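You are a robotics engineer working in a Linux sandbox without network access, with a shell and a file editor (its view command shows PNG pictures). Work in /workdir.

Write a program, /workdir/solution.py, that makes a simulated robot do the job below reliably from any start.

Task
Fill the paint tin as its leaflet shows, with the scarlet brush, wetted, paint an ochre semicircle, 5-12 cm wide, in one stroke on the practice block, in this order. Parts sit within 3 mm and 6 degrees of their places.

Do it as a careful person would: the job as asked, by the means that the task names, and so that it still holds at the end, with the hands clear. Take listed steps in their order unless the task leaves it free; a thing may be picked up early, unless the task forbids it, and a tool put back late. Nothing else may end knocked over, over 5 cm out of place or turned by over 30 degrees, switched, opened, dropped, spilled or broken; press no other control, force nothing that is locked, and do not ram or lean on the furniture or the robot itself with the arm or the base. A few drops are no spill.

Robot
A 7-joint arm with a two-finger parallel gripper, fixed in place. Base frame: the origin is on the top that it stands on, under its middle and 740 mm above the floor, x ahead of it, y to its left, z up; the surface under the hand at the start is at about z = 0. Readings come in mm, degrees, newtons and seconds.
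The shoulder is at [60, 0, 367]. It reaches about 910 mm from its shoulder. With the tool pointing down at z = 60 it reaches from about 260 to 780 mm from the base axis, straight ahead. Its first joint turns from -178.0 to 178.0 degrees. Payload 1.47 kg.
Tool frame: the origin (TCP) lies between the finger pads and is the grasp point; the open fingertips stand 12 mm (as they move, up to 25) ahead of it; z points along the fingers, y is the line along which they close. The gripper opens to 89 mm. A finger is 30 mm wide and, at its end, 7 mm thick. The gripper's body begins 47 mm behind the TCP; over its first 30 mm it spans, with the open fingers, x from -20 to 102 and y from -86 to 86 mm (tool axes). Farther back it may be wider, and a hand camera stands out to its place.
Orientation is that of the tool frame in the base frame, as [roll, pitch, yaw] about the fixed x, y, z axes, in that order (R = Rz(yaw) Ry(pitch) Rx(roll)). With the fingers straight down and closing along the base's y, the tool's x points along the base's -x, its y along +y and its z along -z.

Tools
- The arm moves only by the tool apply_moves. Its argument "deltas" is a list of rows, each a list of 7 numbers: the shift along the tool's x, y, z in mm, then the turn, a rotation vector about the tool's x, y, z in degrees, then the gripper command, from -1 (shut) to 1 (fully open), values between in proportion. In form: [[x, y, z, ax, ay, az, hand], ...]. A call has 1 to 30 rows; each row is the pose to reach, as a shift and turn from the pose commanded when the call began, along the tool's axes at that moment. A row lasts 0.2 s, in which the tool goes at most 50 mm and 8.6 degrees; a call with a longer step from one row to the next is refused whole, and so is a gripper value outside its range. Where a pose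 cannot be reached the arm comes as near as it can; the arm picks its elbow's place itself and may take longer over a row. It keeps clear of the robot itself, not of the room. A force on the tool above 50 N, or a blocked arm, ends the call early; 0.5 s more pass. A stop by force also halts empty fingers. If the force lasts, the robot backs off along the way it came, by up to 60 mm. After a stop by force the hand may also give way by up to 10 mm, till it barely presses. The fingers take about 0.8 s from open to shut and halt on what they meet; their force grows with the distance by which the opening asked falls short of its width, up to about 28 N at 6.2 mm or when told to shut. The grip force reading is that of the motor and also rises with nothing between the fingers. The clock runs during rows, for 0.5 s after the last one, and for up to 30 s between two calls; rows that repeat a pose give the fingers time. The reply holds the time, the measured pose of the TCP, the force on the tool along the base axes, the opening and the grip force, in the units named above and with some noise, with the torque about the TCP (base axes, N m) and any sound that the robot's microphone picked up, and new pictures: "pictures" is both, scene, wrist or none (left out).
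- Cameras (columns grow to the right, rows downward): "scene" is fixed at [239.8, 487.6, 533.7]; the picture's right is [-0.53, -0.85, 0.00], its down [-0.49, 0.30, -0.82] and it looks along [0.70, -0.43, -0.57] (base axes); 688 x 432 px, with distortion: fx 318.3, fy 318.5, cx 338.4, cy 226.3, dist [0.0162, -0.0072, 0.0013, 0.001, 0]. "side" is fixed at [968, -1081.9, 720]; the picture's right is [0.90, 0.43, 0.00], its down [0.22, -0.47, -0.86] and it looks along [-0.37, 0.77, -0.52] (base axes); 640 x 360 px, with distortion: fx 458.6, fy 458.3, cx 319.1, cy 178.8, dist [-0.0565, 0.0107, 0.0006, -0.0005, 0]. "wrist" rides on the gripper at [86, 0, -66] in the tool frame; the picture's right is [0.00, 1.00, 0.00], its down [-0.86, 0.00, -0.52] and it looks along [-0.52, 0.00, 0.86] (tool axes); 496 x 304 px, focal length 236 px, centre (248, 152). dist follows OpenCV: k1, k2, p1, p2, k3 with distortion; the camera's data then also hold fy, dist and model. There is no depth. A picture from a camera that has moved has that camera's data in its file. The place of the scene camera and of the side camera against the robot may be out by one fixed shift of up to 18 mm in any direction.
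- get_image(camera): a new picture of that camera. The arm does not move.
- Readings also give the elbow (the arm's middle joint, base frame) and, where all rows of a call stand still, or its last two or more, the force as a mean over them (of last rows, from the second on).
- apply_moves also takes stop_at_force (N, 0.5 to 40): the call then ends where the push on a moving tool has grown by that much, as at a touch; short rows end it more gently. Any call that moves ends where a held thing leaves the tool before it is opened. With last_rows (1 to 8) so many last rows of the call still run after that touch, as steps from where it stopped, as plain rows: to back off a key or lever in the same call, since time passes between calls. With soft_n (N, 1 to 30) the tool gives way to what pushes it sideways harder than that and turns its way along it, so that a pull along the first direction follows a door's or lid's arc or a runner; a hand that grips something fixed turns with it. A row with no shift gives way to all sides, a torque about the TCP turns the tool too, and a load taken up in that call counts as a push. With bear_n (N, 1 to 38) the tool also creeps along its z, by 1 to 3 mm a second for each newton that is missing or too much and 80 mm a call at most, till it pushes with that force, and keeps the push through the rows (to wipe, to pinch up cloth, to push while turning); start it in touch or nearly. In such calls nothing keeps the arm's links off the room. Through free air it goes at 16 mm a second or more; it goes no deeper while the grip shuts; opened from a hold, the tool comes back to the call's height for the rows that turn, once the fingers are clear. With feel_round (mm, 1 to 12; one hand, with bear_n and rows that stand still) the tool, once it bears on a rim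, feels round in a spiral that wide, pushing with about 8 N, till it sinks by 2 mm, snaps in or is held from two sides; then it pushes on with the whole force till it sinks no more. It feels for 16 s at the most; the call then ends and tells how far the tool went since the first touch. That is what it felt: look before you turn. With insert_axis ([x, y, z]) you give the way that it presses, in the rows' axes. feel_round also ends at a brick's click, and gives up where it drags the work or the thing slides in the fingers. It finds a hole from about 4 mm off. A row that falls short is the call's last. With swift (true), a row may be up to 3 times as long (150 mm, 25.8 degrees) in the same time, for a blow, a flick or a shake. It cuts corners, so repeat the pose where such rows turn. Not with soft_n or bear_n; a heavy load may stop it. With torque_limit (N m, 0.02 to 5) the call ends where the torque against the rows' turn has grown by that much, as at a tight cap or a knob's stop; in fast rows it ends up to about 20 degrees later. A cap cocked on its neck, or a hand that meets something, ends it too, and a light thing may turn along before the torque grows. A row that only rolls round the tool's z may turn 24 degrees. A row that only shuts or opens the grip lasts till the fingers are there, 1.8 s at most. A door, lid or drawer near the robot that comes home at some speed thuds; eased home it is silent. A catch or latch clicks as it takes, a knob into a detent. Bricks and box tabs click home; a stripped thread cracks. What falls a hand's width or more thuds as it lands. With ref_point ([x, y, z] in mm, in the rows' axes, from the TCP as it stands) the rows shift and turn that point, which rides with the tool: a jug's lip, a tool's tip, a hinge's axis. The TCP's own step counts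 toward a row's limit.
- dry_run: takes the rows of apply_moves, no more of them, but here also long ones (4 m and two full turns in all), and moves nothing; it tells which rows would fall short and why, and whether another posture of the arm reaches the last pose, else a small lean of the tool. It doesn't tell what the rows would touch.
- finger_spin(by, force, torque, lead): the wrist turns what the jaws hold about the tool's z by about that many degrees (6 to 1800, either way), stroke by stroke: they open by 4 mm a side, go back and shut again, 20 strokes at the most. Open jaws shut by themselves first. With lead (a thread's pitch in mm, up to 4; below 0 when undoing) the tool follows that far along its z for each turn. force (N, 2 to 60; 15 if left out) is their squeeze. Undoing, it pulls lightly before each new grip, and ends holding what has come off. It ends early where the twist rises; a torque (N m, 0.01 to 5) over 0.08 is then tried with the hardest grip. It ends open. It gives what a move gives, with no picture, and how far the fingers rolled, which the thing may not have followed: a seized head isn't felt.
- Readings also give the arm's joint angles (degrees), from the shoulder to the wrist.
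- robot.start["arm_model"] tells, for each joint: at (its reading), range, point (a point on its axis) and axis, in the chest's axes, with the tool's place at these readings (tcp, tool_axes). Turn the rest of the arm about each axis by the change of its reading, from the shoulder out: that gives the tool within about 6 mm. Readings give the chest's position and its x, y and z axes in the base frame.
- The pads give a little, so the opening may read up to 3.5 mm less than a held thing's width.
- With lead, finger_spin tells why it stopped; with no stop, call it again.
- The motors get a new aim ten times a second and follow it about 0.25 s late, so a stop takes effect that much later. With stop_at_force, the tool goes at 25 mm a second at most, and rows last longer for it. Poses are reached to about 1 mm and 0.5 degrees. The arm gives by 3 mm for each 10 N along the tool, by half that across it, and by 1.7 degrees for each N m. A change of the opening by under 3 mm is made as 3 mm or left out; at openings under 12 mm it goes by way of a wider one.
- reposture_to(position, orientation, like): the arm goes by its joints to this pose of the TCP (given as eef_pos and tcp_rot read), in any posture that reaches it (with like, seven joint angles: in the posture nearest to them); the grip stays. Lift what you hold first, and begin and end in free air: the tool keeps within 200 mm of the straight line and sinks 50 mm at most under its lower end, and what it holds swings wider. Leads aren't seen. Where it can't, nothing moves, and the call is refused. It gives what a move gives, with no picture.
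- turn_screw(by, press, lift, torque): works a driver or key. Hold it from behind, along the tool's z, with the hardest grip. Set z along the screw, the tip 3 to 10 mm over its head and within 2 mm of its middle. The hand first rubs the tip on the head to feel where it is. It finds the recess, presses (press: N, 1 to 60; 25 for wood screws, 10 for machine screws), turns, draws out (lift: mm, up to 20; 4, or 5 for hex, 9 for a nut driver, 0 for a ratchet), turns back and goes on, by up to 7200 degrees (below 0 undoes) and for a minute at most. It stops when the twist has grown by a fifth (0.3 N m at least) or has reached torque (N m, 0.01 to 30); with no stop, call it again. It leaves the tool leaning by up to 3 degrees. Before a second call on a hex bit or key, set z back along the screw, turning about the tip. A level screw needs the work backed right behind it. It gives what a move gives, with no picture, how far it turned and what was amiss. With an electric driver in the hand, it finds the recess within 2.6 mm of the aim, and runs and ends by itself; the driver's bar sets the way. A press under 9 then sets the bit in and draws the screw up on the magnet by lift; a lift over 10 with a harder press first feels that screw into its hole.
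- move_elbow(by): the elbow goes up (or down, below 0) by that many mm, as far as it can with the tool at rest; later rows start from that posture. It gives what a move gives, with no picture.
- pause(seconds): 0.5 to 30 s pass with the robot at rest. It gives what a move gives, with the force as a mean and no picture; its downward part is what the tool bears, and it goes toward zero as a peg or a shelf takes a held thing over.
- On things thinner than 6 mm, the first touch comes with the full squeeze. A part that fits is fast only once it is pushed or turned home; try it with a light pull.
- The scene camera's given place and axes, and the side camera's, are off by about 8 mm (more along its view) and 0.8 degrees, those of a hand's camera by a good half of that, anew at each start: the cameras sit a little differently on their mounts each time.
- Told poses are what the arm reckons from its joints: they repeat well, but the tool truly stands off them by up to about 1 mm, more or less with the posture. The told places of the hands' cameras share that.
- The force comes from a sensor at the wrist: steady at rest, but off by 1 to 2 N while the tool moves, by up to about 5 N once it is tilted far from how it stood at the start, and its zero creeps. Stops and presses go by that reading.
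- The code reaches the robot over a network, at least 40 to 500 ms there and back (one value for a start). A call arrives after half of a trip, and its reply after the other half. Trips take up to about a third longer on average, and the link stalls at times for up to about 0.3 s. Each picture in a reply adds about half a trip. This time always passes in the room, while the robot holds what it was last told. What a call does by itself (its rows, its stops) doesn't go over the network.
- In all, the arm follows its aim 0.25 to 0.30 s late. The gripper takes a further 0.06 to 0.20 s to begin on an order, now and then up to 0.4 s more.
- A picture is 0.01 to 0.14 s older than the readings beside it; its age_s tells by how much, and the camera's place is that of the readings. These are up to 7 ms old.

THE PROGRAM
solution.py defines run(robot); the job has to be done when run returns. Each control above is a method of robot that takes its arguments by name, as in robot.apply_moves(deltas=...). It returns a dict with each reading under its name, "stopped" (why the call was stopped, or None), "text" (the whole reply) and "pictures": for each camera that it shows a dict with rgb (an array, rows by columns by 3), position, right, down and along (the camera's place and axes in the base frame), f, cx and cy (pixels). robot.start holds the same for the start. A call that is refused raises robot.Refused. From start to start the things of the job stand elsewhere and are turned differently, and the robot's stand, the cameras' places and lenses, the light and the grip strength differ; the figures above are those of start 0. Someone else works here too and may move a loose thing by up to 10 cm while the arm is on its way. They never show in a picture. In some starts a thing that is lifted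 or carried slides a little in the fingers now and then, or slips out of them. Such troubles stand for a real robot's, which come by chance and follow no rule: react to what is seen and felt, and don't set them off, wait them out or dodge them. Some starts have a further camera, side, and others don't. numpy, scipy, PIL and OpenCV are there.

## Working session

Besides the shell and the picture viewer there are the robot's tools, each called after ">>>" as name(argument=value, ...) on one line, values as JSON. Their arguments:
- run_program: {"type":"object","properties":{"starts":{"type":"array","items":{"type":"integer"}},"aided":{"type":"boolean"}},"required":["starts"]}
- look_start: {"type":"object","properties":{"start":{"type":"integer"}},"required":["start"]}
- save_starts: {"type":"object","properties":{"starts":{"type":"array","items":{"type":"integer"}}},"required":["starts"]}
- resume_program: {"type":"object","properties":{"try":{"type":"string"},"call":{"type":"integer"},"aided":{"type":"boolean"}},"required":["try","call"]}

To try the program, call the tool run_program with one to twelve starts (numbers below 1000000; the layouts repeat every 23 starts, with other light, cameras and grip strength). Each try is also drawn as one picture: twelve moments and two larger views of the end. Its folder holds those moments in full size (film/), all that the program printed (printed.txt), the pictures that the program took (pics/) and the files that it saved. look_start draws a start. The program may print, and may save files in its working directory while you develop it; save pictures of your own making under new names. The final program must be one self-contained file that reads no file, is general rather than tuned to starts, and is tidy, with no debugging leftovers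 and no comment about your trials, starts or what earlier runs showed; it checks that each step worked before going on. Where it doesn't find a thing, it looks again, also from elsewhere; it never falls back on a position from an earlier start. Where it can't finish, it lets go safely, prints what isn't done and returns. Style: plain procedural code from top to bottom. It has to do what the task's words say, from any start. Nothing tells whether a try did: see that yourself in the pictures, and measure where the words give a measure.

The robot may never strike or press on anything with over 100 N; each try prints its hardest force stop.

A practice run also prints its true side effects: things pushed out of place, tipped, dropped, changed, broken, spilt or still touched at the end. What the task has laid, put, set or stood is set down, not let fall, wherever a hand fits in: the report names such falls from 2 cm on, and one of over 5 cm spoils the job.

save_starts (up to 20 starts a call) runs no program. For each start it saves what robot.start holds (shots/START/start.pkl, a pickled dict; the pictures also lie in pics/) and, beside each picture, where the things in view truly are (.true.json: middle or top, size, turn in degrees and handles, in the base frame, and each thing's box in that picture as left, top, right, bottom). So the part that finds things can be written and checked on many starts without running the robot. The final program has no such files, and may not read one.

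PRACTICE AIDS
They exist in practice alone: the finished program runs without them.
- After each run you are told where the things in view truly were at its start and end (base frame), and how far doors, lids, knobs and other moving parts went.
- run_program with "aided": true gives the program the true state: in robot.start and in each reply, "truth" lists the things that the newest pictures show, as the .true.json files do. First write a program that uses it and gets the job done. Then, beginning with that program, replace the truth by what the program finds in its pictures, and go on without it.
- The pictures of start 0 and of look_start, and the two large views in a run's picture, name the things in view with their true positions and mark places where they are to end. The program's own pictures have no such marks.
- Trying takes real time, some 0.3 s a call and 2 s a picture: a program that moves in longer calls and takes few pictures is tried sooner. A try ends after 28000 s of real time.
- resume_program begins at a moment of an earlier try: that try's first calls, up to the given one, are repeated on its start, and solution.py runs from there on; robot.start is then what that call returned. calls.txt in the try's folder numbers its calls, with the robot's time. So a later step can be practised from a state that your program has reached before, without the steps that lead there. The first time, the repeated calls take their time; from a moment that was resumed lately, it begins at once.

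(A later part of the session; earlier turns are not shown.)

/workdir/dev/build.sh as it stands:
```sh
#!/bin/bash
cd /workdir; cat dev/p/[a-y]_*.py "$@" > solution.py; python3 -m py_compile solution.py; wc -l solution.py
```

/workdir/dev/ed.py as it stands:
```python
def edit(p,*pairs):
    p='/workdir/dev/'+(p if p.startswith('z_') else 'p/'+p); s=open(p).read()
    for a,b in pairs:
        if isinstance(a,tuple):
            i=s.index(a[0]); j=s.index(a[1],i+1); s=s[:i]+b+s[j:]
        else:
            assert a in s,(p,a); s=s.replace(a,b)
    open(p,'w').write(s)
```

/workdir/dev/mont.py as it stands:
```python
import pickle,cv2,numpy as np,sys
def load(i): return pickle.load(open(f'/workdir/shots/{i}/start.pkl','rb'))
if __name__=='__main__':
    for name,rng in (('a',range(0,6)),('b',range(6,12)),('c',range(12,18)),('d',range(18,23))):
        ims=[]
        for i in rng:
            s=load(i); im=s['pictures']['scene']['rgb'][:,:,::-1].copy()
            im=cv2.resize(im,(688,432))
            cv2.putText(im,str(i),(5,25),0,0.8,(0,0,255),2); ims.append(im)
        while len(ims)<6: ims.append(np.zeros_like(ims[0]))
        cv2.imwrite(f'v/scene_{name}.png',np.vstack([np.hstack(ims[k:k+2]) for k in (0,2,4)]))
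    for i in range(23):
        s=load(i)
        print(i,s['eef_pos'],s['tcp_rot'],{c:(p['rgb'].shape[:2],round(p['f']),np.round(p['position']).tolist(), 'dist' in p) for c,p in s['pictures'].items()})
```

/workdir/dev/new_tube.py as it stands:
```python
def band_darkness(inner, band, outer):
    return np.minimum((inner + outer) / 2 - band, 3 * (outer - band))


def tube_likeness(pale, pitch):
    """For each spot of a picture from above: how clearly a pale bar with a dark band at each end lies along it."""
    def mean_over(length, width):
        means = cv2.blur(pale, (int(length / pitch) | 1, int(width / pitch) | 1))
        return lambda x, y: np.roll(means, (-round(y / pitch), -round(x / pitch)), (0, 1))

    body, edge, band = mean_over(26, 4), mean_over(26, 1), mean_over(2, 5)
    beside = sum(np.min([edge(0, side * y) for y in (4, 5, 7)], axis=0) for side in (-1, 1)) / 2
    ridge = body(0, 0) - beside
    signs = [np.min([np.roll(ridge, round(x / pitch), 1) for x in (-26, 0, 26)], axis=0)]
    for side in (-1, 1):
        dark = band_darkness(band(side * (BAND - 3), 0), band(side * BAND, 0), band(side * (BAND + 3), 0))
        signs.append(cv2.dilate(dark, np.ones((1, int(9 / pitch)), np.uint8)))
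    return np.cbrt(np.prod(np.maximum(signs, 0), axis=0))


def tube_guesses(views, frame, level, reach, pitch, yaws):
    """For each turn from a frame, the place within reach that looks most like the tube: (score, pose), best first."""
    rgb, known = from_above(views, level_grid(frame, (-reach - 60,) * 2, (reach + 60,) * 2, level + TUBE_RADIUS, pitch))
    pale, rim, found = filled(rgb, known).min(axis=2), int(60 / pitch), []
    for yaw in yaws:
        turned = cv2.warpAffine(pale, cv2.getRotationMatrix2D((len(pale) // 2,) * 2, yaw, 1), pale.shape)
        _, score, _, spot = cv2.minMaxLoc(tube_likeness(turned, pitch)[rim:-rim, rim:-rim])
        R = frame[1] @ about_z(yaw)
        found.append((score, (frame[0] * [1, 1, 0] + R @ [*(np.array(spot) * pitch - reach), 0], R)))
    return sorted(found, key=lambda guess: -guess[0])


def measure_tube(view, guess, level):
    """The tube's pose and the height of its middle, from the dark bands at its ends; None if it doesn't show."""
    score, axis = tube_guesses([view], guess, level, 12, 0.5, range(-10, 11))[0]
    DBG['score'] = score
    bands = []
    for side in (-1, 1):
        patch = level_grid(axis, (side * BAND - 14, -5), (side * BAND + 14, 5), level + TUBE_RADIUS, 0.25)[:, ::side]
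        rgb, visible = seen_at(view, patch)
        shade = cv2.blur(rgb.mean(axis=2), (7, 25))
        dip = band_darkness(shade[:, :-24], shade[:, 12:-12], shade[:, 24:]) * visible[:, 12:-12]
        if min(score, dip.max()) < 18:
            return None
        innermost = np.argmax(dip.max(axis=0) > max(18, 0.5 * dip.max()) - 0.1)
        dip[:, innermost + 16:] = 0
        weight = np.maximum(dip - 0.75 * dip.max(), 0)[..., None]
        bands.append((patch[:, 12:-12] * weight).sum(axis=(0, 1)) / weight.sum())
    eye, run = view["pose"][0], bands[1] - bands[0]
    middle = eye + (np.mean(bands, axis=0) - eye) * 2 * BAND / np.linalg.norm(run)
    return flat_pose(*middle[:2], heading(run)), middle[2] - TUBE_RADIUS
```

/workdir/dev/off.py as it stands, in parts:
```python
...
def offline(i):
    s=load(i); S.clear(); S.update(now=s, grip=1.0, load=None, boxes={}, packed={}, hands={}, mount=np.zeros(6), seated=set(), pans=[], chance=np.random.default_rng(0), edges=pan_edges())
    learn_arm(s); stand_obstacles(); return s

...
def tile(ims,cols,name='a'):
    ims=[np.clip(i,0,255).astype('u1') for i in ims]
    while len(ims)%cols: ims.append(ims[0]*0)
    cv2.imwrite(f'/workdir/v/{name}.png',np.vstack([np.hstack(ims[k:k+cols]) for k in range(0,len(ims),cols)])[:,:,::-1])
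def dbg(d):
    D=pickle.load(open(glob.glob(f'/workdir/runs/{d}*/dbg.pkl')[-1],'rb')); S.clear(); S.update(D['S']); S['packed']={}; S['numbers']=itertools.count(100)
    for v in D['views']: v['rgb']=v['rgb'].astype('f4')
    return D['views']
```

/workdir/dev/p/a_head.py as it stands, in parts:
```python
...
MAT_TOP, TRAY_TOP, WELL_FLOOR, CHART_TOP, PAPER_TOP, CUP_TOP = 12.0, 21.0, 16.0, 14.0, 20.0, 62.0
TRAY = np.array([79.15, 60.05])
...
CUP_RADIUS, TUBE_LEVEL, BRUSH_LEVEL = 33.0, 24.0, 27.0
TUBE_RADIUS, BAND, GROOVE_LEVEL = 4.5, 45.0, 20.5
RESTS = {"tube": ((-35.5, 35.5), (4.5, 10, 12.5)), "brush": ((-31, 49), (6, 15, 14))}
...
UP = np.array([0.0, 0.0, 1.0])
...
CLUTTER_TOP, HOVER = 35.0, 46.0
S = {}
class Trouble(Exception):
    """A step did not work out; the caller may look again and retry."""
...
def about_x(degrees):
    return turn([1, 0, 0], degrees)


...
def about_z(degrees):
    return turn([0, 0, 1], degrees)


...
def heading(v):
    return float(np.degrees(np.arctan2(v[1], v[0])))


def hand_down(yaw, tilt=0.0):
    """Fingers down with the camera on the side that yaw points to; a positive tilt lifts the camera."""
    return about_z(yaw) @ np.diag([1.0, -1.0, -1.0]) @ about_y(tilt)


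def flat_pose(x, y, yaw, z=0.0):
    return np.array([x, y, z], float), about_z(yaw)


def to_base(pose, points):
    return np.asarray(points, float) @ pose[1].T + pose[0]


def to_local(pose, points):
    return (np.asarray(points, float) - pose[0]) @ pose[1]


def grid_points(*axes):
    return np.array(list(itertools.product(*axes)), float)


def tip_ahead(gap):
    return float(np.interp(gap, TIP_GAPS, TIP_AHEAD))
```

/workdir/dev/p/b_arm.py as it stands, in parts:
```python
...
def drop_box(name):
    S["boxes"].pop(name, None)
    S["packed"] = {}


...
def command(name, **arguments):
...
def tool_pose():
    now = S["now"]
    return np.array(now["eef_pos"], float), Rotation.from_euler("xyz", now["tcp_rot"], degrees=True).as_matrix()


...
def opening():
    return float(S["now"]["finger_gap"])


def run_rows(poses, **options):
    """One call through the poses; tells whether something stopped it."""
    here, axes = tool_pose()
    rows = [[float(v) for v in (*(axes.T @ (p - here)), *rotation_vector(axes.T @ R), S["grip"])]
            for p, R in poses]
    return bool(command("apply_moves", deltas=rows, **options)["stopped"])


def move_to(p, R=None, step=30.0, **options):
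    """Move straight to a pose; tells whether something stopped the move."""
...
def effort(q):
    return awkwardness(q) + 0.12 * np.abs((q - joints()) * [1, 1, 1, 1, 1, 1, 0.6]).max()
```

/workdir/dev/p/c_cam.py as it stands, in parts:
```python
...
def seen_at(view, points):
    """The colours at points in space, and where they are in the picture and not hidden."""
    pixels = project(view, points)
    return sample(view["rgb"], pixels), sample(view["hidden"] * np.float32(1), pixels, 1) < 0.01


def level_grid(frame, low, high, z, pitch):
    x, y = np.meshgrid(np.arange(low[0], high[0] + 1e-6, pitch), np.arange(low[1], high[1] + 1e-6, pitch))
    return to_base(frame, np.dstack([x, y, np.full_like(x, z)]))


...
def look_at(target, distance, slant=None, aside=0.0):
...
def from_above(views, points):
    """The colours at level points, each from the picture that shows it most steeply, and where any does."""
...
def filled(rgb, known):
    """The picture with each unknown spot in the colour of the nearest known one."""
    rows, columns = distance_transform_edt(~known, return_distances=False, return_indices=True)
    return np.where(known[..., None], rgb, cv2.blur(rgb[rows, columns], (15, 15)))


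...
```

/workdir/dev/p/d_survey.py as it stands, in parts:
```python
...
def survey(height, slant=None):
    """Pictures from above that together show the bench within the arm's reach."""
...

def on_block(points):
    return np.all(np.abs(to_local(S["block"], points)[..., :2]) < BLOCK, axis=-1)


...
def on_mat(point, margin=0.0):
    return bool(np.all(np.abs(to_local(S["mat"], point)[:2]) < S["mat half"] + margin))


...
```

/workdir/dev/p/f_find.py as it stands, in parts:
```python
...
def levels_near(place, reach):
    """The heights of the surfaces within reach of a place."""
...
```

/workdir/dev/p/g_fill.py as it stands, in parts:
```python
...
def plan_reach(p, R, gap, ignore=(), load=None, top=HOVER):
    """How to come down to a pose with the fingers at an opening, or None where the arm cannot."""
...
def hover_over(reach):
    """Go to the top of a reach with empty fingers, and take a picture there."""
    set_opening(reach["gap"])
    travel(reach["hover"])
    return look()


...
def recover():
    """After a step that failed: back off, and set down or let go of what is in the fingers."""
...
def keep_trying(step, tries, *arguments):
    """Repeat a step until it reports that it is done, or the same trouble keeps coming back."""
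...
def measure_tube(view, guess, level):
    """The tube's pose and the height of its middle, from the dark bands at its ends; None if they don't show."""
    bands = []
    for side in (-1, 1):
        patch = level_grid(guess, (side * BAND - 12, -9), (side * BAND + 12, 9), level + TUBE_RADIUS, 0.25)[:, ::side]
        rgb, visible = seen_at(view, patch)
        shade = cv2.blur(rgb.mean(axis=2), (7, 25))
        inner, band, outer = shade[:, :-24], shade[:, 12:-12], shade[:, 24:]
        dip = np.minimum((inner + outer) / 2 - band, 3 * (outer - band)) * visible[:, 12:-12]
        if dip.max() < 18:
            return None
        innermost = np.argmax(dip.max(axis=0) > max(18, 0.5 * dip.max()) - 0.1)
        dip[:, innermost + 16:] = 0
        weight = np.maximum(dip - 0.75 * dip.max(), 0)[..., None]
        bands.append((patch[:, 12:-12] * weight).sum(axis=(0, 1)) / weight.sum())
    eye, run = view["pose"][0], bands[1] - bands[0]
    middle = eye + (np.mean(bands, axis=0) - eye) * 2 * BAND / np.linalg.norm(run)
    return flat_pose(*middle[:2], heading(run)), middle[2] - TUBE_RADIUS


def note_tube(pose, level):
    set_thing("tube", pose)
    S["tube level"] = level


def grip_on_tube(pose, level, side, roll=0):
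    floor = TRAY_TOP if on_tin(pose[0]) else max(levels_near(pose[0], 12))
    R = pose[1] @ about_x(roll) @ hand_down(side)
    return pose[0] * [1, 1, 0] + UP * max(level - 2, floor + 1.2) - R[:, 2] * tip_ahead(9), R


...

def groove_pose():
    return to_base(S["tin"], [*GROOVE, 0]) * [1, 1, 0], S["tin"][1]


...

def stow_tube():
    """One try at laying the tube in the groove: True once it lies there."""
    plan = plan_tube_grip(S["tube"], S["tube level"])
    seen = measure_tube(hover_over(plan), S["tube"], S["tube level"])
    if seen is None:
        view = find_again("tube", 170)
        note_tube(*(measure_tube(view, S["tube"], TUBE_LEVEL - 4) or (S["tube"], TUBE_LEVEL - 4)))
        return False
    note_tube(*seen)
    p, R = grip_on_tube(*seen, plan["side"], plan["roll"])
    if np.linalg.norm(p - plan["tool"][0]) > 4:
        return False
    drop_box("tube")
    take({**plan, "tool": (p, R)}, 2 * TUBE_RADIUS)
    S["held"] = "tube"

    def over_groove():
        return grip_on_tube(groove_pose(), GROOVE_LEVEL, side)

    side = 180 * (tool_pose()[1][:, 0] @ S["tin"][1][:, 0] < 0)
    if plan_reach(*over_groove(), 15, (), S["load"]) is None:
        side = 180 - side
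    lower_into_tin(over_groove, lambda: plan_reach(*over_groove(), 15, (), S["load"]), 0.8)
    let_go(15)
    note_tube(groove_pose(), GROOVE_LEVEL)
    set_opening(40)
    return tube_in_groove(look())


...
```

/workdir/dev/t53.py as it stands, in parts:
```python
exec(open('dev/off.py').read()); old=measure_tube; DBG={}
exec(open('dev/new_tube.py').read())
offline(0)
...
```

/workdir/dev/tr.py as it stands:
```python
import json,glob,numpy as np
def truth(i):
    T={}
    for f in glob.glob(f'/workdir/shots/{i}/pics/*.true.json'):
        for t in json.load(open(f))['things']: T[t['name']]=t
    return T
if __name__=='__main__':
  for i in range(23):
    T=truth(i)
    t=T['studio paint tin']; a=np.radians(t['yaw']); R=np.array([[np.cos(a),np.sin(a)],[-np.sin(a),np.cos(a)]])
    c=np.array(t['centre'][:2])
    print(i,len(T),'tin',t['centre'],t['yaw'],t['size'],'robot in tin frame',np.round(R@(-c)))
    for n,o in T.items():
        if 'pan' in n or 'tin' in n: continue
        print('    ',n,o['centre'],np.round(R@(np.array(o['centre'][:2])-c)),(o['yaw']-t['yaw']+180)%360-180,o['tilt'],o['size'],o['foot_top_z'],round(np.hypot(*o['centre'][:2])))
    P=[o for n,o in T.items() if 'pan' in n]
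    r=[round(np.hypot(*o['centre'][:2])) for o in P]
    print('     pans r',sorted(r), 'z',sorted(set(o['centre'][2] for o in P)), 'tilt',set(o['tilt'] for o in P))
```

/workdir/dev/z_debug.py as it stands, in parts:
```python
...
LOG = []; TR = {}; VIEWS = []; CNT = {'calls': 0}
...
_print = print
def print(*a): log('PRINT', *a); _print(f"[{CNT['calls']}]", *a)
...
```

```bash
cd /workdir; cat > dev/e_tube.py <<'E'
exec(open('/workdir/dev/ed.py').read())
new=open('/workdir/dev/new_tube.py').read()
new=new.replace("    DBG['score'] = score\n","    if score < TUBE_LIKENESS:\n        return None\n").replace("min(score, dip.max()) < 18","dip.max() < 18")
new=new.replace("(side * BAND - 14, -5), (side * BAND + 14, 5)","(side * BAND - 14, -7), (side * BAND + 14, 7)")
new=new.replace("* visible[:, 12:-12]\n","* visible[:, 12:-12]\n        dip[:14] = dip[-14:] = 0\n")
edit('g_fill.py',(("def measure_tube","def note_tube"),"# ---------------------------------------------------------------- the tube\n\n"+new+"\n\n"),
 (("def grip_on_tube","def groove_pose"),'''def tube_places():
    """Where to look for the tube: where it was, and then wherever the bench shows something like it."""
    yield S["tube"]
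    for height, slant in ((300, None), (240, S["tin"][1] @ [0, 0.35, -1])):
        guesses, tried = tube_guesses(survey(height, slant), S["tin"], GROOVE_LEVEL, 450, 1.25, range(0, 180, 2)), []
        for _, pose in guesses:
            if len(tried) < 4 and all(np.linalg.norm(pose[0] - place) > 25 for place in tried):
                tried.append(pose[0])
                yield pose


def find_tube():
    """Measure the tube from straight above, where a slant does not mislead."""
    for guess in tube_places():
        level = max(levels_near(guess[0], 0)) + TUBE_RADIUS + 3
        for distance in (170, 210):
            seen = measure_tube(look_at(guess[0] + UP * level, distance), guess, level)
            if seen is not None and 0 < seen[1] < CLUTTER_TOP + TUBE_RADIUS:
                return note_tube(*seen)
    raise Trouble("the tube was not found")


def grip_on_tube(pose, level, side, along, roll=0):
    """The tool's pose for holding the tube a little below its axis, or as low as the groove's rim allows."""
    R = pose[1] @ about_x(roll) @ hand_down(side)
    tips = max(level - 2, TRAY_TOP + 1.2 if over_tray(pose[0]) else MAT_TOP * on_mat(pose[0]) + 1.5)
    return pose[0] * [1, 1, 0] + UP * tips + R @ [along, 0, -tip_ahead(9)], R


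def plan_tube_grip(pose, level):
    for roll, gap, along in itertools.product((0, 20, -20), (30, 18), (0, 15, -15, 30, -30)):
        plans = []
        for side in (0, 180):
            tool = grip_on_tube(pose, level, side, along, roll)
            axis = to_local(tool, to_base(pose, grid_points(np.linspace(-46, 46, 7), (0,), (level,))))
            reach = plan_reach(*tool, gap, ("tube",), np.c_[axis, [TUBE_RADIUS] * 7])
            plans += [] if reach is None else [{**reach, "grip": (side, along, roll)}]
        if plans:
            return min(plans, key=lambda plan: effort(plan["hover"]))
    raise Trouble("no way to grip the tube")


'''),
 (("def stow_tube","    drop_box(\"tube\")"),'''def stow_tube():
    """One try at laying the tube in the groove: True once it lies there."""
    find_tube()
    plan = plan_tube_grip(S["tube"], S["tube level"])
    seen = measure_tube(hover_over(plan), S["tube"], S["tube level"])
    if seen is not None and abs(seen[1] - S["tube level"]) < 2.5:
        note_tube(*seen)
    p, R = grip_on_tube(S["tube"], S["tube level"], *plan["grip"])
    if np.linalg.norm(p - plan["tool"][0]) > 4:
        return False
'''),
 ("return grip_on_tube(groove_pose(), GROOVE_LEVEL, side)","return grip_on_tube(groove_pose(), GROOVE_LEVEL, side, plan[\"grip\"][1])"))
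edit('a_head.py',("TUBE_RADIUS, BAND, GROOVE_LEVEL = 4.5, 45.0, 20.5","TUBE_RADIUS, BAND, GROOVE_LEVEL, TUBE_LIKENESS = 4.5, 45.0, 20.5, 38.0"))
edit('d_survey.py',("def on_block(",'''def over_tray(point):
    return bool(np.all(np.abs(to_local(S["tin"], point)[:2]) < TRAY))


def on_block('''))
E
python3 dev/e_tube.py
cat > dev/z_r3.py <<'E'

def run(robot):
    D = pickle.load(open('/workdir/runs/041_start38/dbg.pkl', 'rb')); S.clear(); S.update(D['S'])
    S.update({'robot': robot, 'now': robot.start, 'packed': {}, 'numbers': itertools.count(100), 'grip': -1.0, 'held': 'tube', 'width': 9, 'way out': None, 'load': np.c_[np.linspace(-46,46,7),np.zeros(7),np.full(7,23.),np.full(7,4.5)], 'survey': [], 'laying tilt': 0})
    del D; drop_box('tube')
    todo = open('/workdir/dev/drop.txt').read().split('\n'); x, y, yaw, vx, vy = map(float, todo[0].split())
    try: open('/workdir/dev/drop.txt', 'w').write('\n'.join(todo[1:] + todo[:1]))
    except Exception as e: _print(e)
    try:
        command('pause', seconds=0.5); S['tube'] = flat_pose(*to_base(S['tin'], [-200, 150, 0])[:2], heading(S['tin'][1][:, 0]))
        p, R = tool_pose(); _print('drop', x, y, yaw, opening(), p)
        goal = to_base(S['tin'], [x, y, 0]) * [1, 1, 0] + UP * p[2]; v = S['tin'][1] @ [vx, vy, 0]
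        move_to(goal, about_z(yaw) @ R)
        S['grip'] = -0.3; run_rows([(goal + v * k, about_z(yaw) @ R) for k in (1, 2, 3, 4)])
        S['load'] = S['held'] = None
        recover()
        print(keep_trying(stow_tube, 8))
    except Exception: _print(traceback.format_exc()[-900:])
    open('log.txt', 'w').write('\n'.join(LOG) + '\n')
    pickle.dump({'views': VIEWS, 'S': {k: v for k, v in S.items() if k not in ('robot', 'now', 'survey', 'numbers', 'packed')}}, open('dbg.pkl', 'wb'))
E
printf -- "-20 10 25 0 0\n-30 130 10 0 0\n-105 60 20 0 0\n-150 -130 30 0 0\n-140 90 0 8 -8\n-200 150 0 0 0" > dev/drop.txt
dev/build.sh dev/z_debug.py dev/z_r3.py; sed -n 436,442p runs/041_start38/calls.txt; python3 - <<'E'
s=open('/workdir/dev/t53.py').read()
s=s.replace("exec(open('dev/off.py').read()); old=measure_tube; DBG={}\nexec(open('dev/new_tube.py').read())","exec(open('dev/off.py').read()); DBG={'score':0}; new=measure_tube\nt=open('dev/g_fill_v2.txt').read(); exec(t[t.index('def measure_tube'):t.index('def note_tube')]); old=measure_tube; measure_tube=new")
open('/workdir/dev/t53.py','w').write(s)
E
python3 dev/t53.py | cut -c1-200
```

```text
2305 solution.py
436 849.7 s apply_moves
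437 851.9 s apply_moves
438 853.5 s apply_moves
439 855.0 s apply_moves
440 856.7 s reposture_to
441 858.3 s reposture_to
442 859.2 s apply_moves
[0, 0, 0, 0, 0, 0, 0, 0, 0, 0, 0, 0, 0, 0, 0, 0, 0, 0, 0, 0, 0, 0, 0, 0, 0, 0, 0, 0, 0, 0, 0, 0, 0, 0, 0, 0, 0, 0, 0, 0, 0, 0, 0, 0, 0, 0, 0, 0, 0, 0, 0, 0, 0, 0, 0, 0, 0, 0, 0, 0]
[(0, False), (0, False), (0, False), (0, False), (0, False), (0, False), (0, False), (0, False), (0, False), (0, False), (0, False), (0, False), (0, False), (0, False), (0, False)]
16.69601583480835
runs/045_start63 547 0 (array([ 1.57, -5.42,  0.  ]), 0.1, np.float64(24.4))
runs/045_start63 550 0 (array([ 2.36, -5.49,  0.  ]), -0.3, np.float64(24.6))
runs/045_start63 560 0 (array([ 2.26, -5.66,  0.  ]), 0.0, np.float64(24.5))
runs/045_start63 601 0 (array([ 2.45, -5.96,  0.  ]), -0.1, np.float64(24.4))
runs/045_start66 533 0 (array([6.59, 1.06, 0.  ]), -0.3, np.float64(29.8))
runs/045_start66 543 0 None
runs/045_start66 547 0 None
runs/045_start66 550 0 None
runs/045_start66 560 0 None
runs/045_start66 570 0 None
runs/045_start66 591 0 None
```

>>> resume_program(try="041_start38", call=439, aided=true)

```text
start 38: the program ran to its end; ended at 989 s after 78 calls; force stops 0; side effects: none; picture: runs/046_start38/film.png
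truly, at the start (base frame, mm): studio paint tin middle [241.0, 354.0, 17.0], turned -89.0 degrees; lemon yellow whole pan middle [259.0, 739.0, 18.0], turned 170.0 degrees; yellow ochre whole pan middle [254.0, 499.0, 18.0], turned 24.0 degrees; orange whole pan middle [339.0, 518.0, 18.0], turned 148.0 degrees; cadmium red whole pan middle [342.0, 737.0, 18.0], turned -51.0 degrees; rose whole pan middle [219.0, 699.0, 18.0], turned 163.0 degrees; violet whole pan middle [148.0, 592.0, 14.0], turned -96.0 degrees; cobalt blue whole pan middle [279.0, 654.0, 18.0], turned 89.0 degrees; turquoise whole pan middle [46.0, 587.0, 6.0], turned -63.0 degrees; sap green whole pan middle [145.0, 440.0, 13.0], turned -75.0 degrees; burnt umber whole pan middle [81.0, 255.0, 6.0], turned -100.0 degrees; lamp black whole pan middle [172.0, 495.0, 18.0], turned 90.0 degrees; chinese white whole pan middle [421.0, 559.0, 18.0], turned -174.0 degrees; travel brush tube middle [389.0, 556.0, 24.0], turned -89.0 degrees; scarlet brush middle [335.0, 80.0, 27.0], turned 91.0 degrees; practice block middle [234.0, 149.0, 16.0], turned -89.0 degrees
truly, at the end (base frame, mm): studio paint tin middle [242.0, 353.0, 17.0], turned -89.0 degrees; lemon yellow whole pan middle [277.0, 413.0, 22.0], turned 91.0 degrees; yellow ochre whole pan middle [278.0, 389.0, 22.0], turned 91.0 degrees; orange whole pan middle [278.0, 366.0, 22.0], turned 91.0 degrees; cadmium red whole pan middle [278.0, 341.0, 22.0], turned 91.0 degrees; rose whole pan middle [278.0, 317.0, 22.0], turned -89.0 degrees; violet whole pan middle [279.0, 293.0, 22.0], turned 91.0 degrees; cobalt blue whole pan middle [231.0, 412.0, 22.0], turned 90.0 degrees; turquoise whole pan middle [232.0, 388.0, 22.0], turned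 -90.0 degrees; sap green whole pan middle [232.0, 365.0, 22.0], turned 91.0 degrees; burnt umber whole pan middle [232.0, 341.0, 22.0], turned 91.0 degrees; lamp black whole pan middle [233.0, 317.0, 22.0], turned -89.0 degrees; chinese white whole pan middle [233.0, 293.0, 22.0], turned 90.0 degrees; travel brush tube middle [251.0, 374.0, 31.0], turned -64.0 degrees; scarlet brush middle [335.0, 80.0, 27.0], turned 91.0 degrees; practice block middle [234.0, 149.0, 16.0], turned -89.0 degrees
drop -20.0 10.0 25.0 8.9 [390.8 555.   74.7]
[56] Trying again: no way to grip the tube
[60] Trying again: no way to grip the tube
[64] Trying again: no way to grip the tube
[68] Trying again: no way to grip the tube
[72] Trying again: no way to grip the tube
[76] Trying again: no way to grip the tube
[78] False
```

```bash
cd /workdir; cut -c1-170 runs/046_start38/log.txt | head -30; cat dev/drop.txt; python3 - <<'E'
exec(open('dev/off.py').read())
V=dbg('046_start38'); print(len(V)); tile([v['rgb'] for v in V[:15]],3)
E
```

```text
[7 t868] tube v0 None None
[9 t870] tube v1 None None
[56 t963] tube v15 (array([  6.1, 301.6,   0. ]), 78.9, np.float64(1.2)) | cadmium red wh d[-265.8  -10.1   22. ] tilt 0 yaw 91.0
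[56 t963] PRINT Trying again: no way to grip the tube
[60 t967] tube v16 (array([  5.9, 303.5,   0. ]), 78.1, np.float64(2.3)) | cadmium red wh d[-267.7  -10.3   22. ] tilt 0 yaw 91.0
[60 t967] PRINT Trying again: no way to grip the tube
[64 t972] tube v17 (array([  5.9, 302.8,   0. ]), 78.5, np.float64(2.0)) | cadmium red wh d[-267.   -10.4   22. ] tilt 0 yaw 91.0
[64 t972] PRINT Trying again: no way to grip the tube
[68 t977] tube v18 (array([  5.9, 302.9,   0. ]), 78.6, np.float64(2.1)) | cadmium red wh d[-267.1  -10.4   22. ] tilt 0 yaw 91.0
[68 t977] PRINT Trying again: no way to grip the tube
[72 t981] tube v19 (array([  5.8, 302.8,   0. ]), 78.7, np.float64(2.0)) | cadmium red wh d[-267.   -10.4   22. ] tilt 0 yaw 91.0
[72 t981] PRINT Trying again: no way to grip the tube
[76 t986] tube v20 (array([  5.8, 303. ,   0. ]), 78.2, np.float64(1.9)) | cadmium red wh d[-267.2  -10.4   22. ] tilt 0 yaw 91.0
[76 t986] PRINT Trying again: no way to grip the tube
[78 t988] PRINT False
-30 130 10 0 0
-105 60 20 0 0
-150 -130 30 0 0
-140 90 0 8 -8
-200 150 0 0 0
-20 10 25 0 021
```

View /workdir/v/a.png

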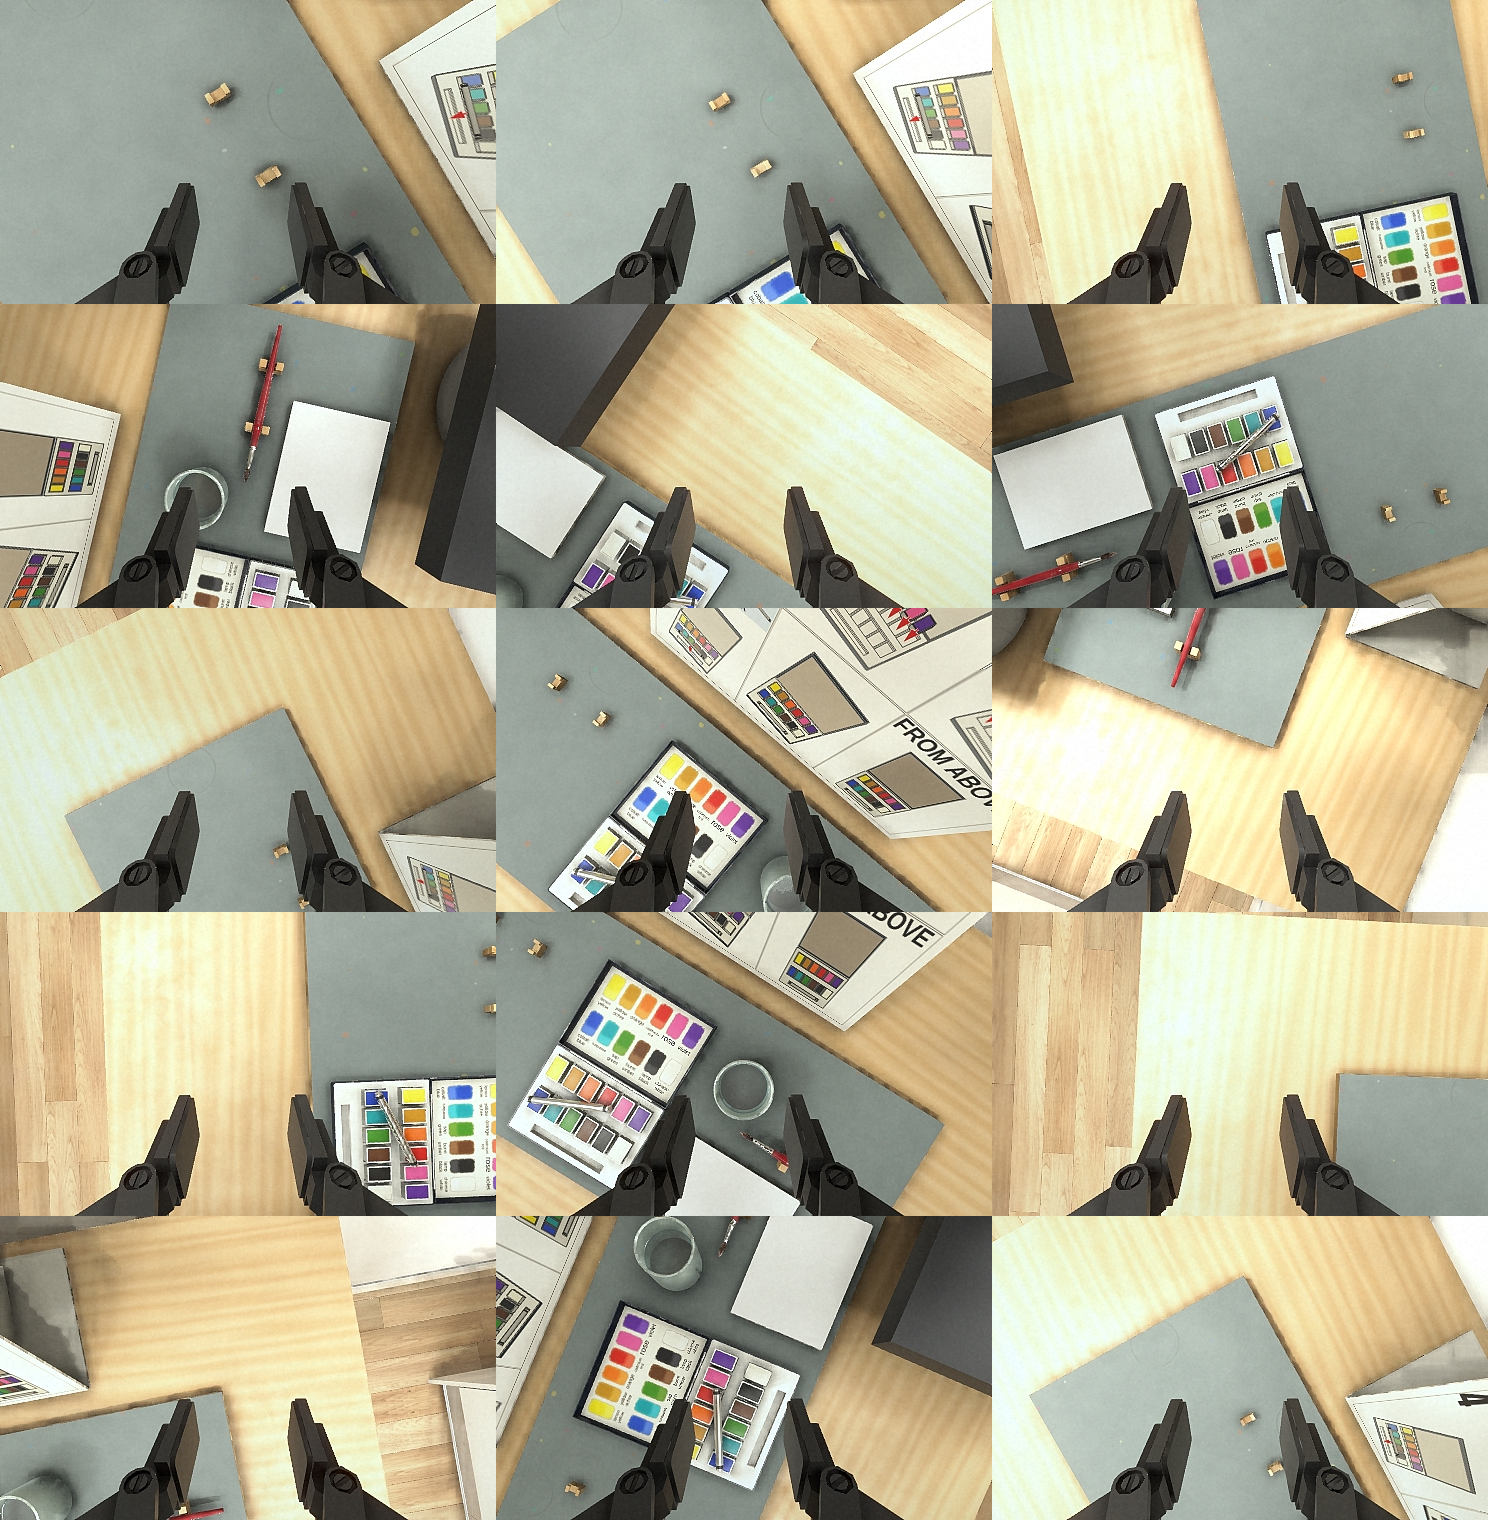

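```bash
cd /workdir; python3 - <<'E'
exec(open('/workdir/dev/ed.py').read())
edit('g_fill.py',('''    rgb, known = from_above(views, level_grid(frame, (-reach - 60,) * 2, (reach + 60,) * 2, level + TUBE_RADIUS, pitch))
''','''    points = level_grid(frame, (-reach - 60,) * 2, (reach + 60,) * 2, level + TUBE_RADIUS, pitch)
    rgb, known = from_above(views, points)
    known &= to_local(S["mat"], points)[..., 1] < S["mat half"][1] + 35
'''))
E
cat > dev/t54.py <<'E'
exec(open('dev/off.py').read())
V=dbg(sys.argv[1]); a,b=int(sys.argv[2]),int(sys.argv[3])
t=[t for k,t in V[b-1]['truth'].items() if k.startswith('travel')][0]; c=np.array(t['centre']); print(to_local(S['tin'],c),t['yaw'],t['tilt'])
t0=time.time(); G=tube_guesses(V[a:b],S['tin'],GROOVE_LEVEL,450,1.25,range(0,180,2)); print(time.time()-t0); tried=[]
for s,p in G:
    if all(np.linalg.norm(p[0]-q)>25 for q in tried): tried.append(p[0]); print(round(s),to_local(S['tin'],p[0]),round(heading(p[1][:,0])))
p=flat_pose(c[0],c[1],t['yaw']); ims=[]
for v in V[a:b]:
    im,vis=seen_at(v,level_grid(p,(-62,-14),(62,14),c[2]+4.5,1/3))
    if vis.mean()>0.9: ims.append(im); print(round(tube_guesses([v],p,c[2],12,0.5,range(-10,11))[0][0]),measure_tube(v,p,c[2]))
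ims.append(from_above(V[a:b],level_grid(p,(-62,-14),(62,14),25,1/3))[0]); tile(ims,2)
E
python3 dev/t54.py 046_start38 2 15
```

```text
[-20.43   9.09  31.01] -64.0 9
5.606389284133911
85 [-20.82   9.89   0.01] -65
81 [-21.25 113.75   0.01] 1
65 [28.75 70.67  0.01] 87
62 [-35.    52.5    0.01] -89
60 [52.31 22.45  0.01] 5
56 [ 28.96 144.01   0.01] 85
54 [-45.47  17.75   0.01] -7
53 [-72.75 -22.52   0.01] -5
50 [23.34 10.93  0.01] 77
50 [ 1.3  70.09  0.01] -87
45 [-26.68  82.09   0.01] -81
39 [ 25.7  103.37   0.01] -17
37 [ 43.5  -39.15   0.01] 69
34 [-43.62 145.17   0.01] -51
31 [ 20.87 -19.81   0.01] 45
28 [-46.5  115.71   0.01] -39
91 ((array([252.08, 374.27,   0.  ]), array([[ 0.43,  0.9 ,  0.  ],
       [-0.9 ,  0.43,  0.  ],
       [ 0.  ,  0.  ,  1.  ]])), np.float64(32.878640318496196))
82 ((array([250.94, 373.64,   0.  ]), array([[ 0.44,  0.9 ,  0.  ],
       [-0.9 ,  0.44,  0.  ],
       [ 0.  ,  0.  ,  1.  ]])), np.float64(31.19180258834899))
115 ((array([253.5 , 373.96,   0.  ]), array([[ 0.43,  0.9 ,  0.  ],
       [-0.9 ,  0.43,  0.  ],
       [ 0.  ,  0.  ,  1.  ]])), np.float64(33.040992211001765))
100 ((array([251.61, 374.23,   0.  ]), array([[ 0.43,  0.9 ,  0.  ],
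       [-0.9 ,  0.43,  0.  ],
       [ 0.  ,  0.  ,  1.  ]])), np.float64(31.443479999778447))
```

View /workdir/v/a.png

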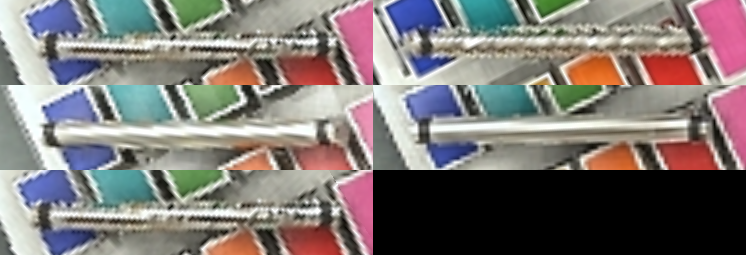

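```bash
cd /workdir; python3 - <<'E'
exec(open('/workdir/dev/ed.py').read())
edit('g_fill.py',(("def tube_likeness","def tube_guesses"),'''def tube_likeness(rgb, pitch):
    """For each spot of a picture from above: how clearly a pale bar with a dark band at each end lies along it."""
    def mean_over(image, length, width):
        means = cv2.blur(image, (int(length / pitch) | 1, int(width / pitch) | 1))
        return lambda x, y: np.roll(means, (-round(y / pitch), -round(x / pitch)), (0, 1))

    pale, light = rgb.min(axis=2), rgb.max(axis=2)
    body, edge, band = mean_over(pale, 26, 4), mean_over(pale, 26, 1), mean_over(light, 2, 7)
    beside = sum(np.min([edge(0, side * y) for y in (4, 5, 7)], axis=0) for side in (-1, 1)) / 2
    ridge = body(0, 0) - beside
    signs = [np.min([np.roll(ridge, round(x / pitch), 1) for x in (-26, 0, 26)], axis=0)]
    for side in (-1, 1):
        inner, middle, outer = (band(side * (BAND + k), 0) for k in (-3, 0, 3))
        dark = np.minimum(band_darkness(inner, middle, outer), body(0, 0) - middle)
        signs.append(cv2.dilate(dark, np.ones((1, int(9 / pitch)), np.uint8)))
    return np.cbrt(np.prod(np.maximum(signs, 0), axis=0))


'''),
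('''    pale, rim, found = filled(rgb, known).min(axis=2), int(60 / pitch), []
''','''    rgb, rim, found = filled(rgb, known), int(60 / pitch), []
'''),
("cv2.warpAffine(pale, cv2.getRotationMatrix2D((len(pale) // 2,) * 2, yaw, 1), pale.shape)","cv2.warpAffine(rgb, cv2.getRotationMatrix2D((len(rgb) // 2,) * 2, yaw, 1), rgb.shape[:2])"))
E
python3 dev/t54.py 046_start38 2 15 | grep -v "^  " | cut -c1-60 | head -24
cat > dev/t55.py <<'E'
exec(open('dev/off.py').read())
offline(0); S['mat half']=np.array([400,160.])
T=pickle.load(open('dev/tubes.pkl','rb')); pos=[];neg=[];negw=[]
for d,n,v,t,mat,w in T:
    v['rgb']=v['rgb'].astype('f4'); S['tin']=v['tin']; S['mat']=mat
    if t is None:
        neg.append(round(tube_guesses([v],groove_pose(),GROOVE_LEVEL,12,0.5,range(-10,11))[0][0]))
        if len(negw)<16: negw.append(round(tube_guesses([v],(to_base(S['tin'],[0,60,0]),S['tin'][1]),GROOVE_LEVEL,100,0.5,range(0,180,6))[0][0]))
    else:
        c=t['centre']; pos.append(round(tube_guesses([v],flat_pose(c[0],c[1],t['yaw']),c[2],12,0.5,range(-10,11))[0][0]))
print(sorted(pos)); print(sorted(neg)[::-1]); print(negw)
E
python3 dev/t55.py
```

```text
[-20.43   9.09  31.01] -64.0 9
9.311039447784424
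86 [-20.82   9.89   0.01] -65
60 [43.75 22.5   0.01] 1
59 [-33.75  57.5    0.01] -89
53 [-72.6  -22.62   0.01] -7
53 [-43.53 136.06   0.01] 3
48 [12.15 21.45  0.01] -59
45 [-2.16 79.47  0.01] -71
37 [ 55.57 103.17   0.01] 29
37 [ 43.5  -39.15   0.01] 69
36 [-44.28  94.1    0.01] 13
30 [-47.94  25.43   0.01] -19
27 [ 10.2  -26.29   0.01] 35
27 [60.29 -9.67  0.01] -31
25 [52.07 64.    0.01] -39
21 [ 36.08 142.58   0.01] -45
83 ((array([252.09, 374.27,   0.  ]), array([[ 0.43,  0.9 , 
80 ((array([250.94, 373.64,   0.  ]), array([[ 0.44,  0.9 , 
107 ((array([253.5 , 373.96,   0.  ]), array([[ 0.43,  0.9 ,
91 ((array([251.61, 374.23,   0.  ]), array([[ 0.43,  0.9 , 
[60, 62, 66, 66, 67, 69, 69, 70, 71, 71, 73, 74, 75, 75, 75, 76, 76, 77, 77, 78, 79, 80, 80, 80, 80, 81, 82, 82, 82, 82, 83, 83, 83, 83, 83, 84, 84, 84, 84, 84, 85, 85, 85, 85, 86, 87, 87, 88, 88, 88, 89, 89, 90, 90, 92, 93, 94, 94, 95, 102]
[28, 25, 24, 24, 23, 23, 22, 22, 20, 20, 20, 20, 20, 19, 19, 19, 19, 19, 19, 19, 18, 18, 18, 18, 18, 18, 18, 18, 17, 17, 17, 17, 17, 17, 17, 17, 16, 16, 16, 15, 15, 15, 14, 14, 14, 13, 13, 13, 13, 12, 11, 10, 9, 9, 8, 6, 3, 0]
[50, 42, 39, 0, 45, 62, 48, 44, 47, 45, 47, 57, 51, 52, 49, 48]
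```

```bash
cd /workdir; python3 - <<'E'
exec(open('/workdir/dev/ed.py').read())
edit('a_head.py',("20.5, 38.0","20.5, 45.0"))
edit('g_fill.py',(("def find_tube","def grip_on_tube"),'''def find_tube():
    """Measure the tube from straight above, leaving out places where a grip on it has failed."""
    for guess in tube_places():
        level = max(levels_near(guess[0], 0)) + TUBE_RADIUS + 3
        seen = measure_tube(look_at(guess[0] + UP * level, 170), guess, level)
        if seen is not None and all(np.linalg.norm((p - seen[0][0])[:2]) > 6 for p, _ in S["failed grips"][:-1]):
            return note_tube(*seen)
    S["failed grips"].clear()
    raise Trouble("the tube was not found")


'''),
('''    plan = plan_tube_grip(S["tube"], S["tube level"])
    seen =''','''    S["failed grips"].append(S["tube"])
    plan = plan_tube_grip(S["tube"], S["tube level"])
    seen ='''),
('''    S["held"] = "tube"
''','''    S["held"] = "tube"
    S["failed grips"].clear()
'''))
E
sed -n '/^def tube_places/,$p' dev/p/g_fill.py; printf -- "-20 10 25 0 0\n-30 130 10 0 0\n-105 60 20 0 0\n-150 -130 30 0 0\n-140 90 0 8 -8\n-200 150 0 0 0" > dev/drop.txt
dev/build.sh dev/z_debug.py dev/z_r3.py
```

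```text
def tube_places():
    """Where to look for the tube: where it was, and then wherever the bench shows something like it."""
    yield S["tube"]
    for height, slant in ((300, None), (240, S["tin"][1] @ [0, 0.35, -1])):
        guesses, tried = tube_guesses(survey(height, slant), S["tin"], GROOVE_LEVEL, 450, 1.25, range(0, 180, 2)), []
        for _, pose in guesses:
            if len(tried) < 4 and all(np.linalg.norm(pose[0] - place) > 25 for place in tried):
                tried.append(pose[0])
                yield pose


def find_tube():
    """Measure the tube from straight above, leaving out places where a grip on it has failed."""
    for guess in tube_places():
        level = max(levels_near(guess[0], 0)) + TUBE_RADIUS + 3
        seen = measure_tube(look_at(guess[0] + UP * level, 170), guess, level)
        if seen is not None and all(np.linalg.norm((p - seen[0][0])[:2]) > 6 for p, _ in S["failed grips"][:-1]):
            return note_tube(*seen)
    S["failed grips"].clear()
    raise Trouble("the tube was not found")


def grip_on_tube(pose, level, side, along, roll=0):
    """The tool's pose for holding the tube a little below its axis, or as low as the groove's rim allows."""
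    R = pose[1] @ about_x(roll) @ hand_down(side)
    tips = max(level - 2, TRAY_TOP + 1.2 if over_tray(pose[0]) else MAT_TOP * on_mat(pose[0]) + 1.5)
    return pose[0] * [1, 1, 0] + UP * tips + R @ [along, 0, -tip_ahead(9)], R


def plan_tube_grip(pose, level):
    for roll, gap, along in itertools.product((0, 20, -20), (30, 18), (0, 15, -15, 30, -30)):
        plans = []
        for side in (0, 180):
            tool = grip_on_tube(pose, level, side, along, roll)
            axis = to_local(tool, to_base(pose, grid_points(np.linspace(-46, 46, 7), (0,), (level,))))
            reach = plan_reach(*tool, gap, ("tube",), np.c_[axis, [TUBE_RADIUS] * 7])
            plans += [] if reach is None else [{**reach, "grip": (side, along, roll)}]
        if plans:
            return min(plans, key=lambda plan: effort(plan["hover"]))
    raise Trouble("no way to grip the tube")


def groove_pose():
    return to_base(S["tin"], [*GROOVE, 0]) * [1, 1, 0], S["tin"][1]


def lay_tube_aside():
    place = set_aside(0, 70)
    note_tube(flat_pose(*place[:2], heading(tool_pose()[1][:, 0])), place[2] + TUBE_RADIUS)


def stow_tube():
    """One try at laying the tube in the groove: True once it lies there."""
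    find_tube()
    S["failed grips"].append(S["tube"])
    plan = plan_tube_grip(S["tube"], S["tube level"])
    seen = measure_tube(hover_over(plan), S["tube"], S["tube level"])
    if seen is not None and abs(seen[1] - S["tube level"]) < 2.5:
        note_tube(*seen)
    p, R = grip_on_tube(S["tube"], S["tube level"], *plan["grip"])
    if np.linalg.norm(p - plan["tool"][0]) > 4:
        return False
    drop_box("tube")
    take({**plan, "tool": (p, R)}, 2 * TUBE_RADIUS)
    S["held"] = "tube"
    S["failed grips"].clear()

    def over_groove():
        return grip_on_tube(groove_pose(), GROOVE_LEVEL, side, plan["grip"][1])

    side = 180 * (tool_pose()[1][:, 0] @ S["tin"][1][:, 0] < 0)
    if plan_reach(*over_groove(), 15, (), S["load"]) is None:
        side = 180 - side
    lower_into_tin(over_groove, lambda: plan_reach(*over_groove(), 15, (), S["load"]), 0.8)
    let_go(15)
    note_tube(groove_pose(), GROOVE_LEVEL)
    set_opening(40)
    return tube_in_groove(look())


def tube_in_groove(view):
    check_tin(view)
    seen = measure_tube(view, groove_pose(), GROOVE_LEVEL)
    if seen is None:
        raise Trouble("the tube does not show in the groove")
    note_tube(*seen)
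    return np.all(np.abs(to_local(groove_pose(), seen[0][0])[:2]) < (3, 2.2)) and seen[1] < GROOVE_LEVEL + 3


2311 solution.py
```

>>> resume_program(try="041_start38", call=439, aided=true)

```text
start 38: the program ran to its end; ended at 970 s after 60 calls; force stops 0; side effects: none; picture: runs/047_start38/film.png
truly, at the start (base frame, mm): studio paint tin middle [241.0, 354.0, 17.0], turned -89.0 degrees; lemon yellow whole pan middle [259.0, 739.0, 18.0], turned 170.0 degrees; yellow ochre whole pan middle [254.0, 499.0, 18.0], turned 24.0 degrees; orange whole pan middle [339.0, 518.0, 18.0], turned 148.0 degrees; cadmium red whole pan middle [342.0, 737.0, 18.0], turned -51.0 degrees; rose whole pan middle [219.0, 699.0, 18.0], turned 163.0 degrees; violet whole pan middle [148.0, 592.0, 14.0], turned -96.0 degrees; cobalt blue whole pan middle [279.0, 654.0, 18.0], turned 89.0 degrees; turquoise whole pan middle [46.0, 587.0, 6.0], turned -63.0 degrees; sap green whole pan middle [145.0, 440.0, 13.0], turned -75.0 degrees; burnt umber whole pan middle [81.0, 255.0, 6.0], turned -100.0 degrees; lamp black whole pan middle [172.0, 495.0, 18.0], turned 90.0 degrees; chinese white whole pan middle [421.0, 559.0, 18.0], turned -174.0 degrees; travel brush tube middle [389.0, 556.0, 24.0], turned -89.0 degrees; scarlet brush middle [335.0, 80.0, 27.0], turned 91.0 degrees; practice block middle [234.0, 149.0, 16.0], turned -89.0 degrees
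truly, at the end (base frame, mm): studio paint tin middle [242.0, 353.0, 17.0], turned -89.0 degrees; lemon yellow whole pan middle [277.0, 413.0, 22.0], turned 91.0 degrees; yellow ochre whole pan middle [278.0, 389.0, 22.0], turned 91.0 degrees; orange whole pan middle [278.0, 366.0, 22.0], turned 91.0 degrees; cadmium red whole pan middle [278.0, 341.0, 22.0], turned 91.0 degrees; rose whole pan middle [278.0, 317.0, 22.0], turned -89.0 degrees; violet whole pan middle [279.0, 293.0, 22.0], turned 91.0 degrees; cobalt blue whole pan middle [231.0, 412.0, 22.0], turned 90.0 degrees; turquoise whole pan middle [232.0, 388.0, 22.0], turned -90.0 degrees; sap green whole pan middle [232.0, 365.0, 22.0], turned 91.0 degrees; burnt umber whole pan middle [232.0, 341.0, 22.0], turned 91.0 degrees; lamp black whole pan middle [233.0, 317.0, 22.0], turned -89.0 degrees; chinese white whole pan middle [233.0, 293.0, 22.0], turned 90.0 degrees; travel brush tube middle [196.0, 354.0, 20.0], turned -89.0 degrees; scarlet brush middle [335.0, 80.0, 27.0], turned 91.0 degrees; practice block middle [234.0, 149.0, 16.0], turned -89.0 degrees
drop -20.0 10.0 25.0 8.9 [390.8 555.   74.6]
[60] True
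```

>>> resume_program(try="041_start38", call=439, aided=true)

```text
start 38: the program ran to its end; ended at 992 s after 71 calls; force stops 0; side effects: none; picture: runs/048_start38/film.png
truly, at the start (base frame, mm): studio paint tin middle [241.0, 354.0, 17.0], turned -89.0 degrees; lemon yellow whole pan middle [259.0, 739.0, 18.0], turned 170.0 degrees; yellow ochre whole pan middle [254.0, 499.0, 18.0], turned 24.0 degrees; orange whole pan middle [339.0, 518.0, 18.0], turned 148.0 degrees; cadmium red whole pan middle [342.0, 737.0, 18.0], turned -51.0 degrees; rose whole pan middle [219.0, 699.0, 18.0], turned 163.0 degrees; violet whole pan middle [148.0, 592.0, 14.0], turned -96.0 degrees; cobalt blue whole pan middle [279.0, 654.0, 18.0], turned 89.0 degrees; turquoise whole pan middle [46.0, 587.0, 6.0], turned -63.0 degrees; sap green whole pan middle [145.0, 440.0, 13.0], turned -75.0 degrees; burnt umber whole pan middle [81.0, 255.0, 6.0], turned -100.0 degrees; lamp black whole pan middle [172.0, 495.0, 18.0], turned 90.0 degrees; chinese white whole pan middle [421.0, 559.0, 18.0], turned -174.0 degrees; travel brush tube middle [389.0, 556.0, 24.0], turned -89.0 degrees; scarlet brush middle [335.0, 80.0, 27.0], turned 91.0 degrees; practice block middle [234.0, 149.0, 16.0], turned -89.0 degrees
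truly, at the end (base frame, mm): studio paint tin middle [242.0, 353.0, 17.0], turned -89.0 degrees; lemon yellow whole pan middle [277.0, 413.0, 22.0], turned 91.0 degrees; yellow ochre whole pan middle [278.0, 389.0, 22.0], turned 91.0 degrees; orange whole pan middle [278.0, 366.0, 22.0], turned 91.0 degrees; cadmium red whole pan middle [278.0, 341.0, 22.0], turned 91.0 degrees; rose whole pan middle [278.0, 317.0, 22.0], turned -89.0 degrees; violet whole pan middle [279.0, 293.0, 22.0], turned 91.0 degrees; cobalt blue whole pan middle [231.0, 412.0, 22.0], turned 90.0 degrees; turquoise whole pan middle [232.0, 388.0, 22.0], turned -90.0 degrees; sap green whole pan middle [232.0, 365.0, 22.0], turned 91.0 degrees; burnt umber whole pan middle [232.0, 341.0, 22.0], turned 91.0 degrees; lamp black whole pan middle [233.0, 317.0, 22.0], turned -89.0 degrees; chinese white whole pan middle [233.0, 293.0, 22.0], turned 90.0 degrees; travel brush tube middle [195.0, 354.0, 20.0], turned -89.0 degrees; scarlet brush middle [335.0, 80.0, 27.0], turned 91.0 degrees; practice block middle [234.0, 149.0, 16.0], turned -89.0 degrees
drop -30.0 130.0 10.0 8.9 [390.8 555.   74.6]
[71] True
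```

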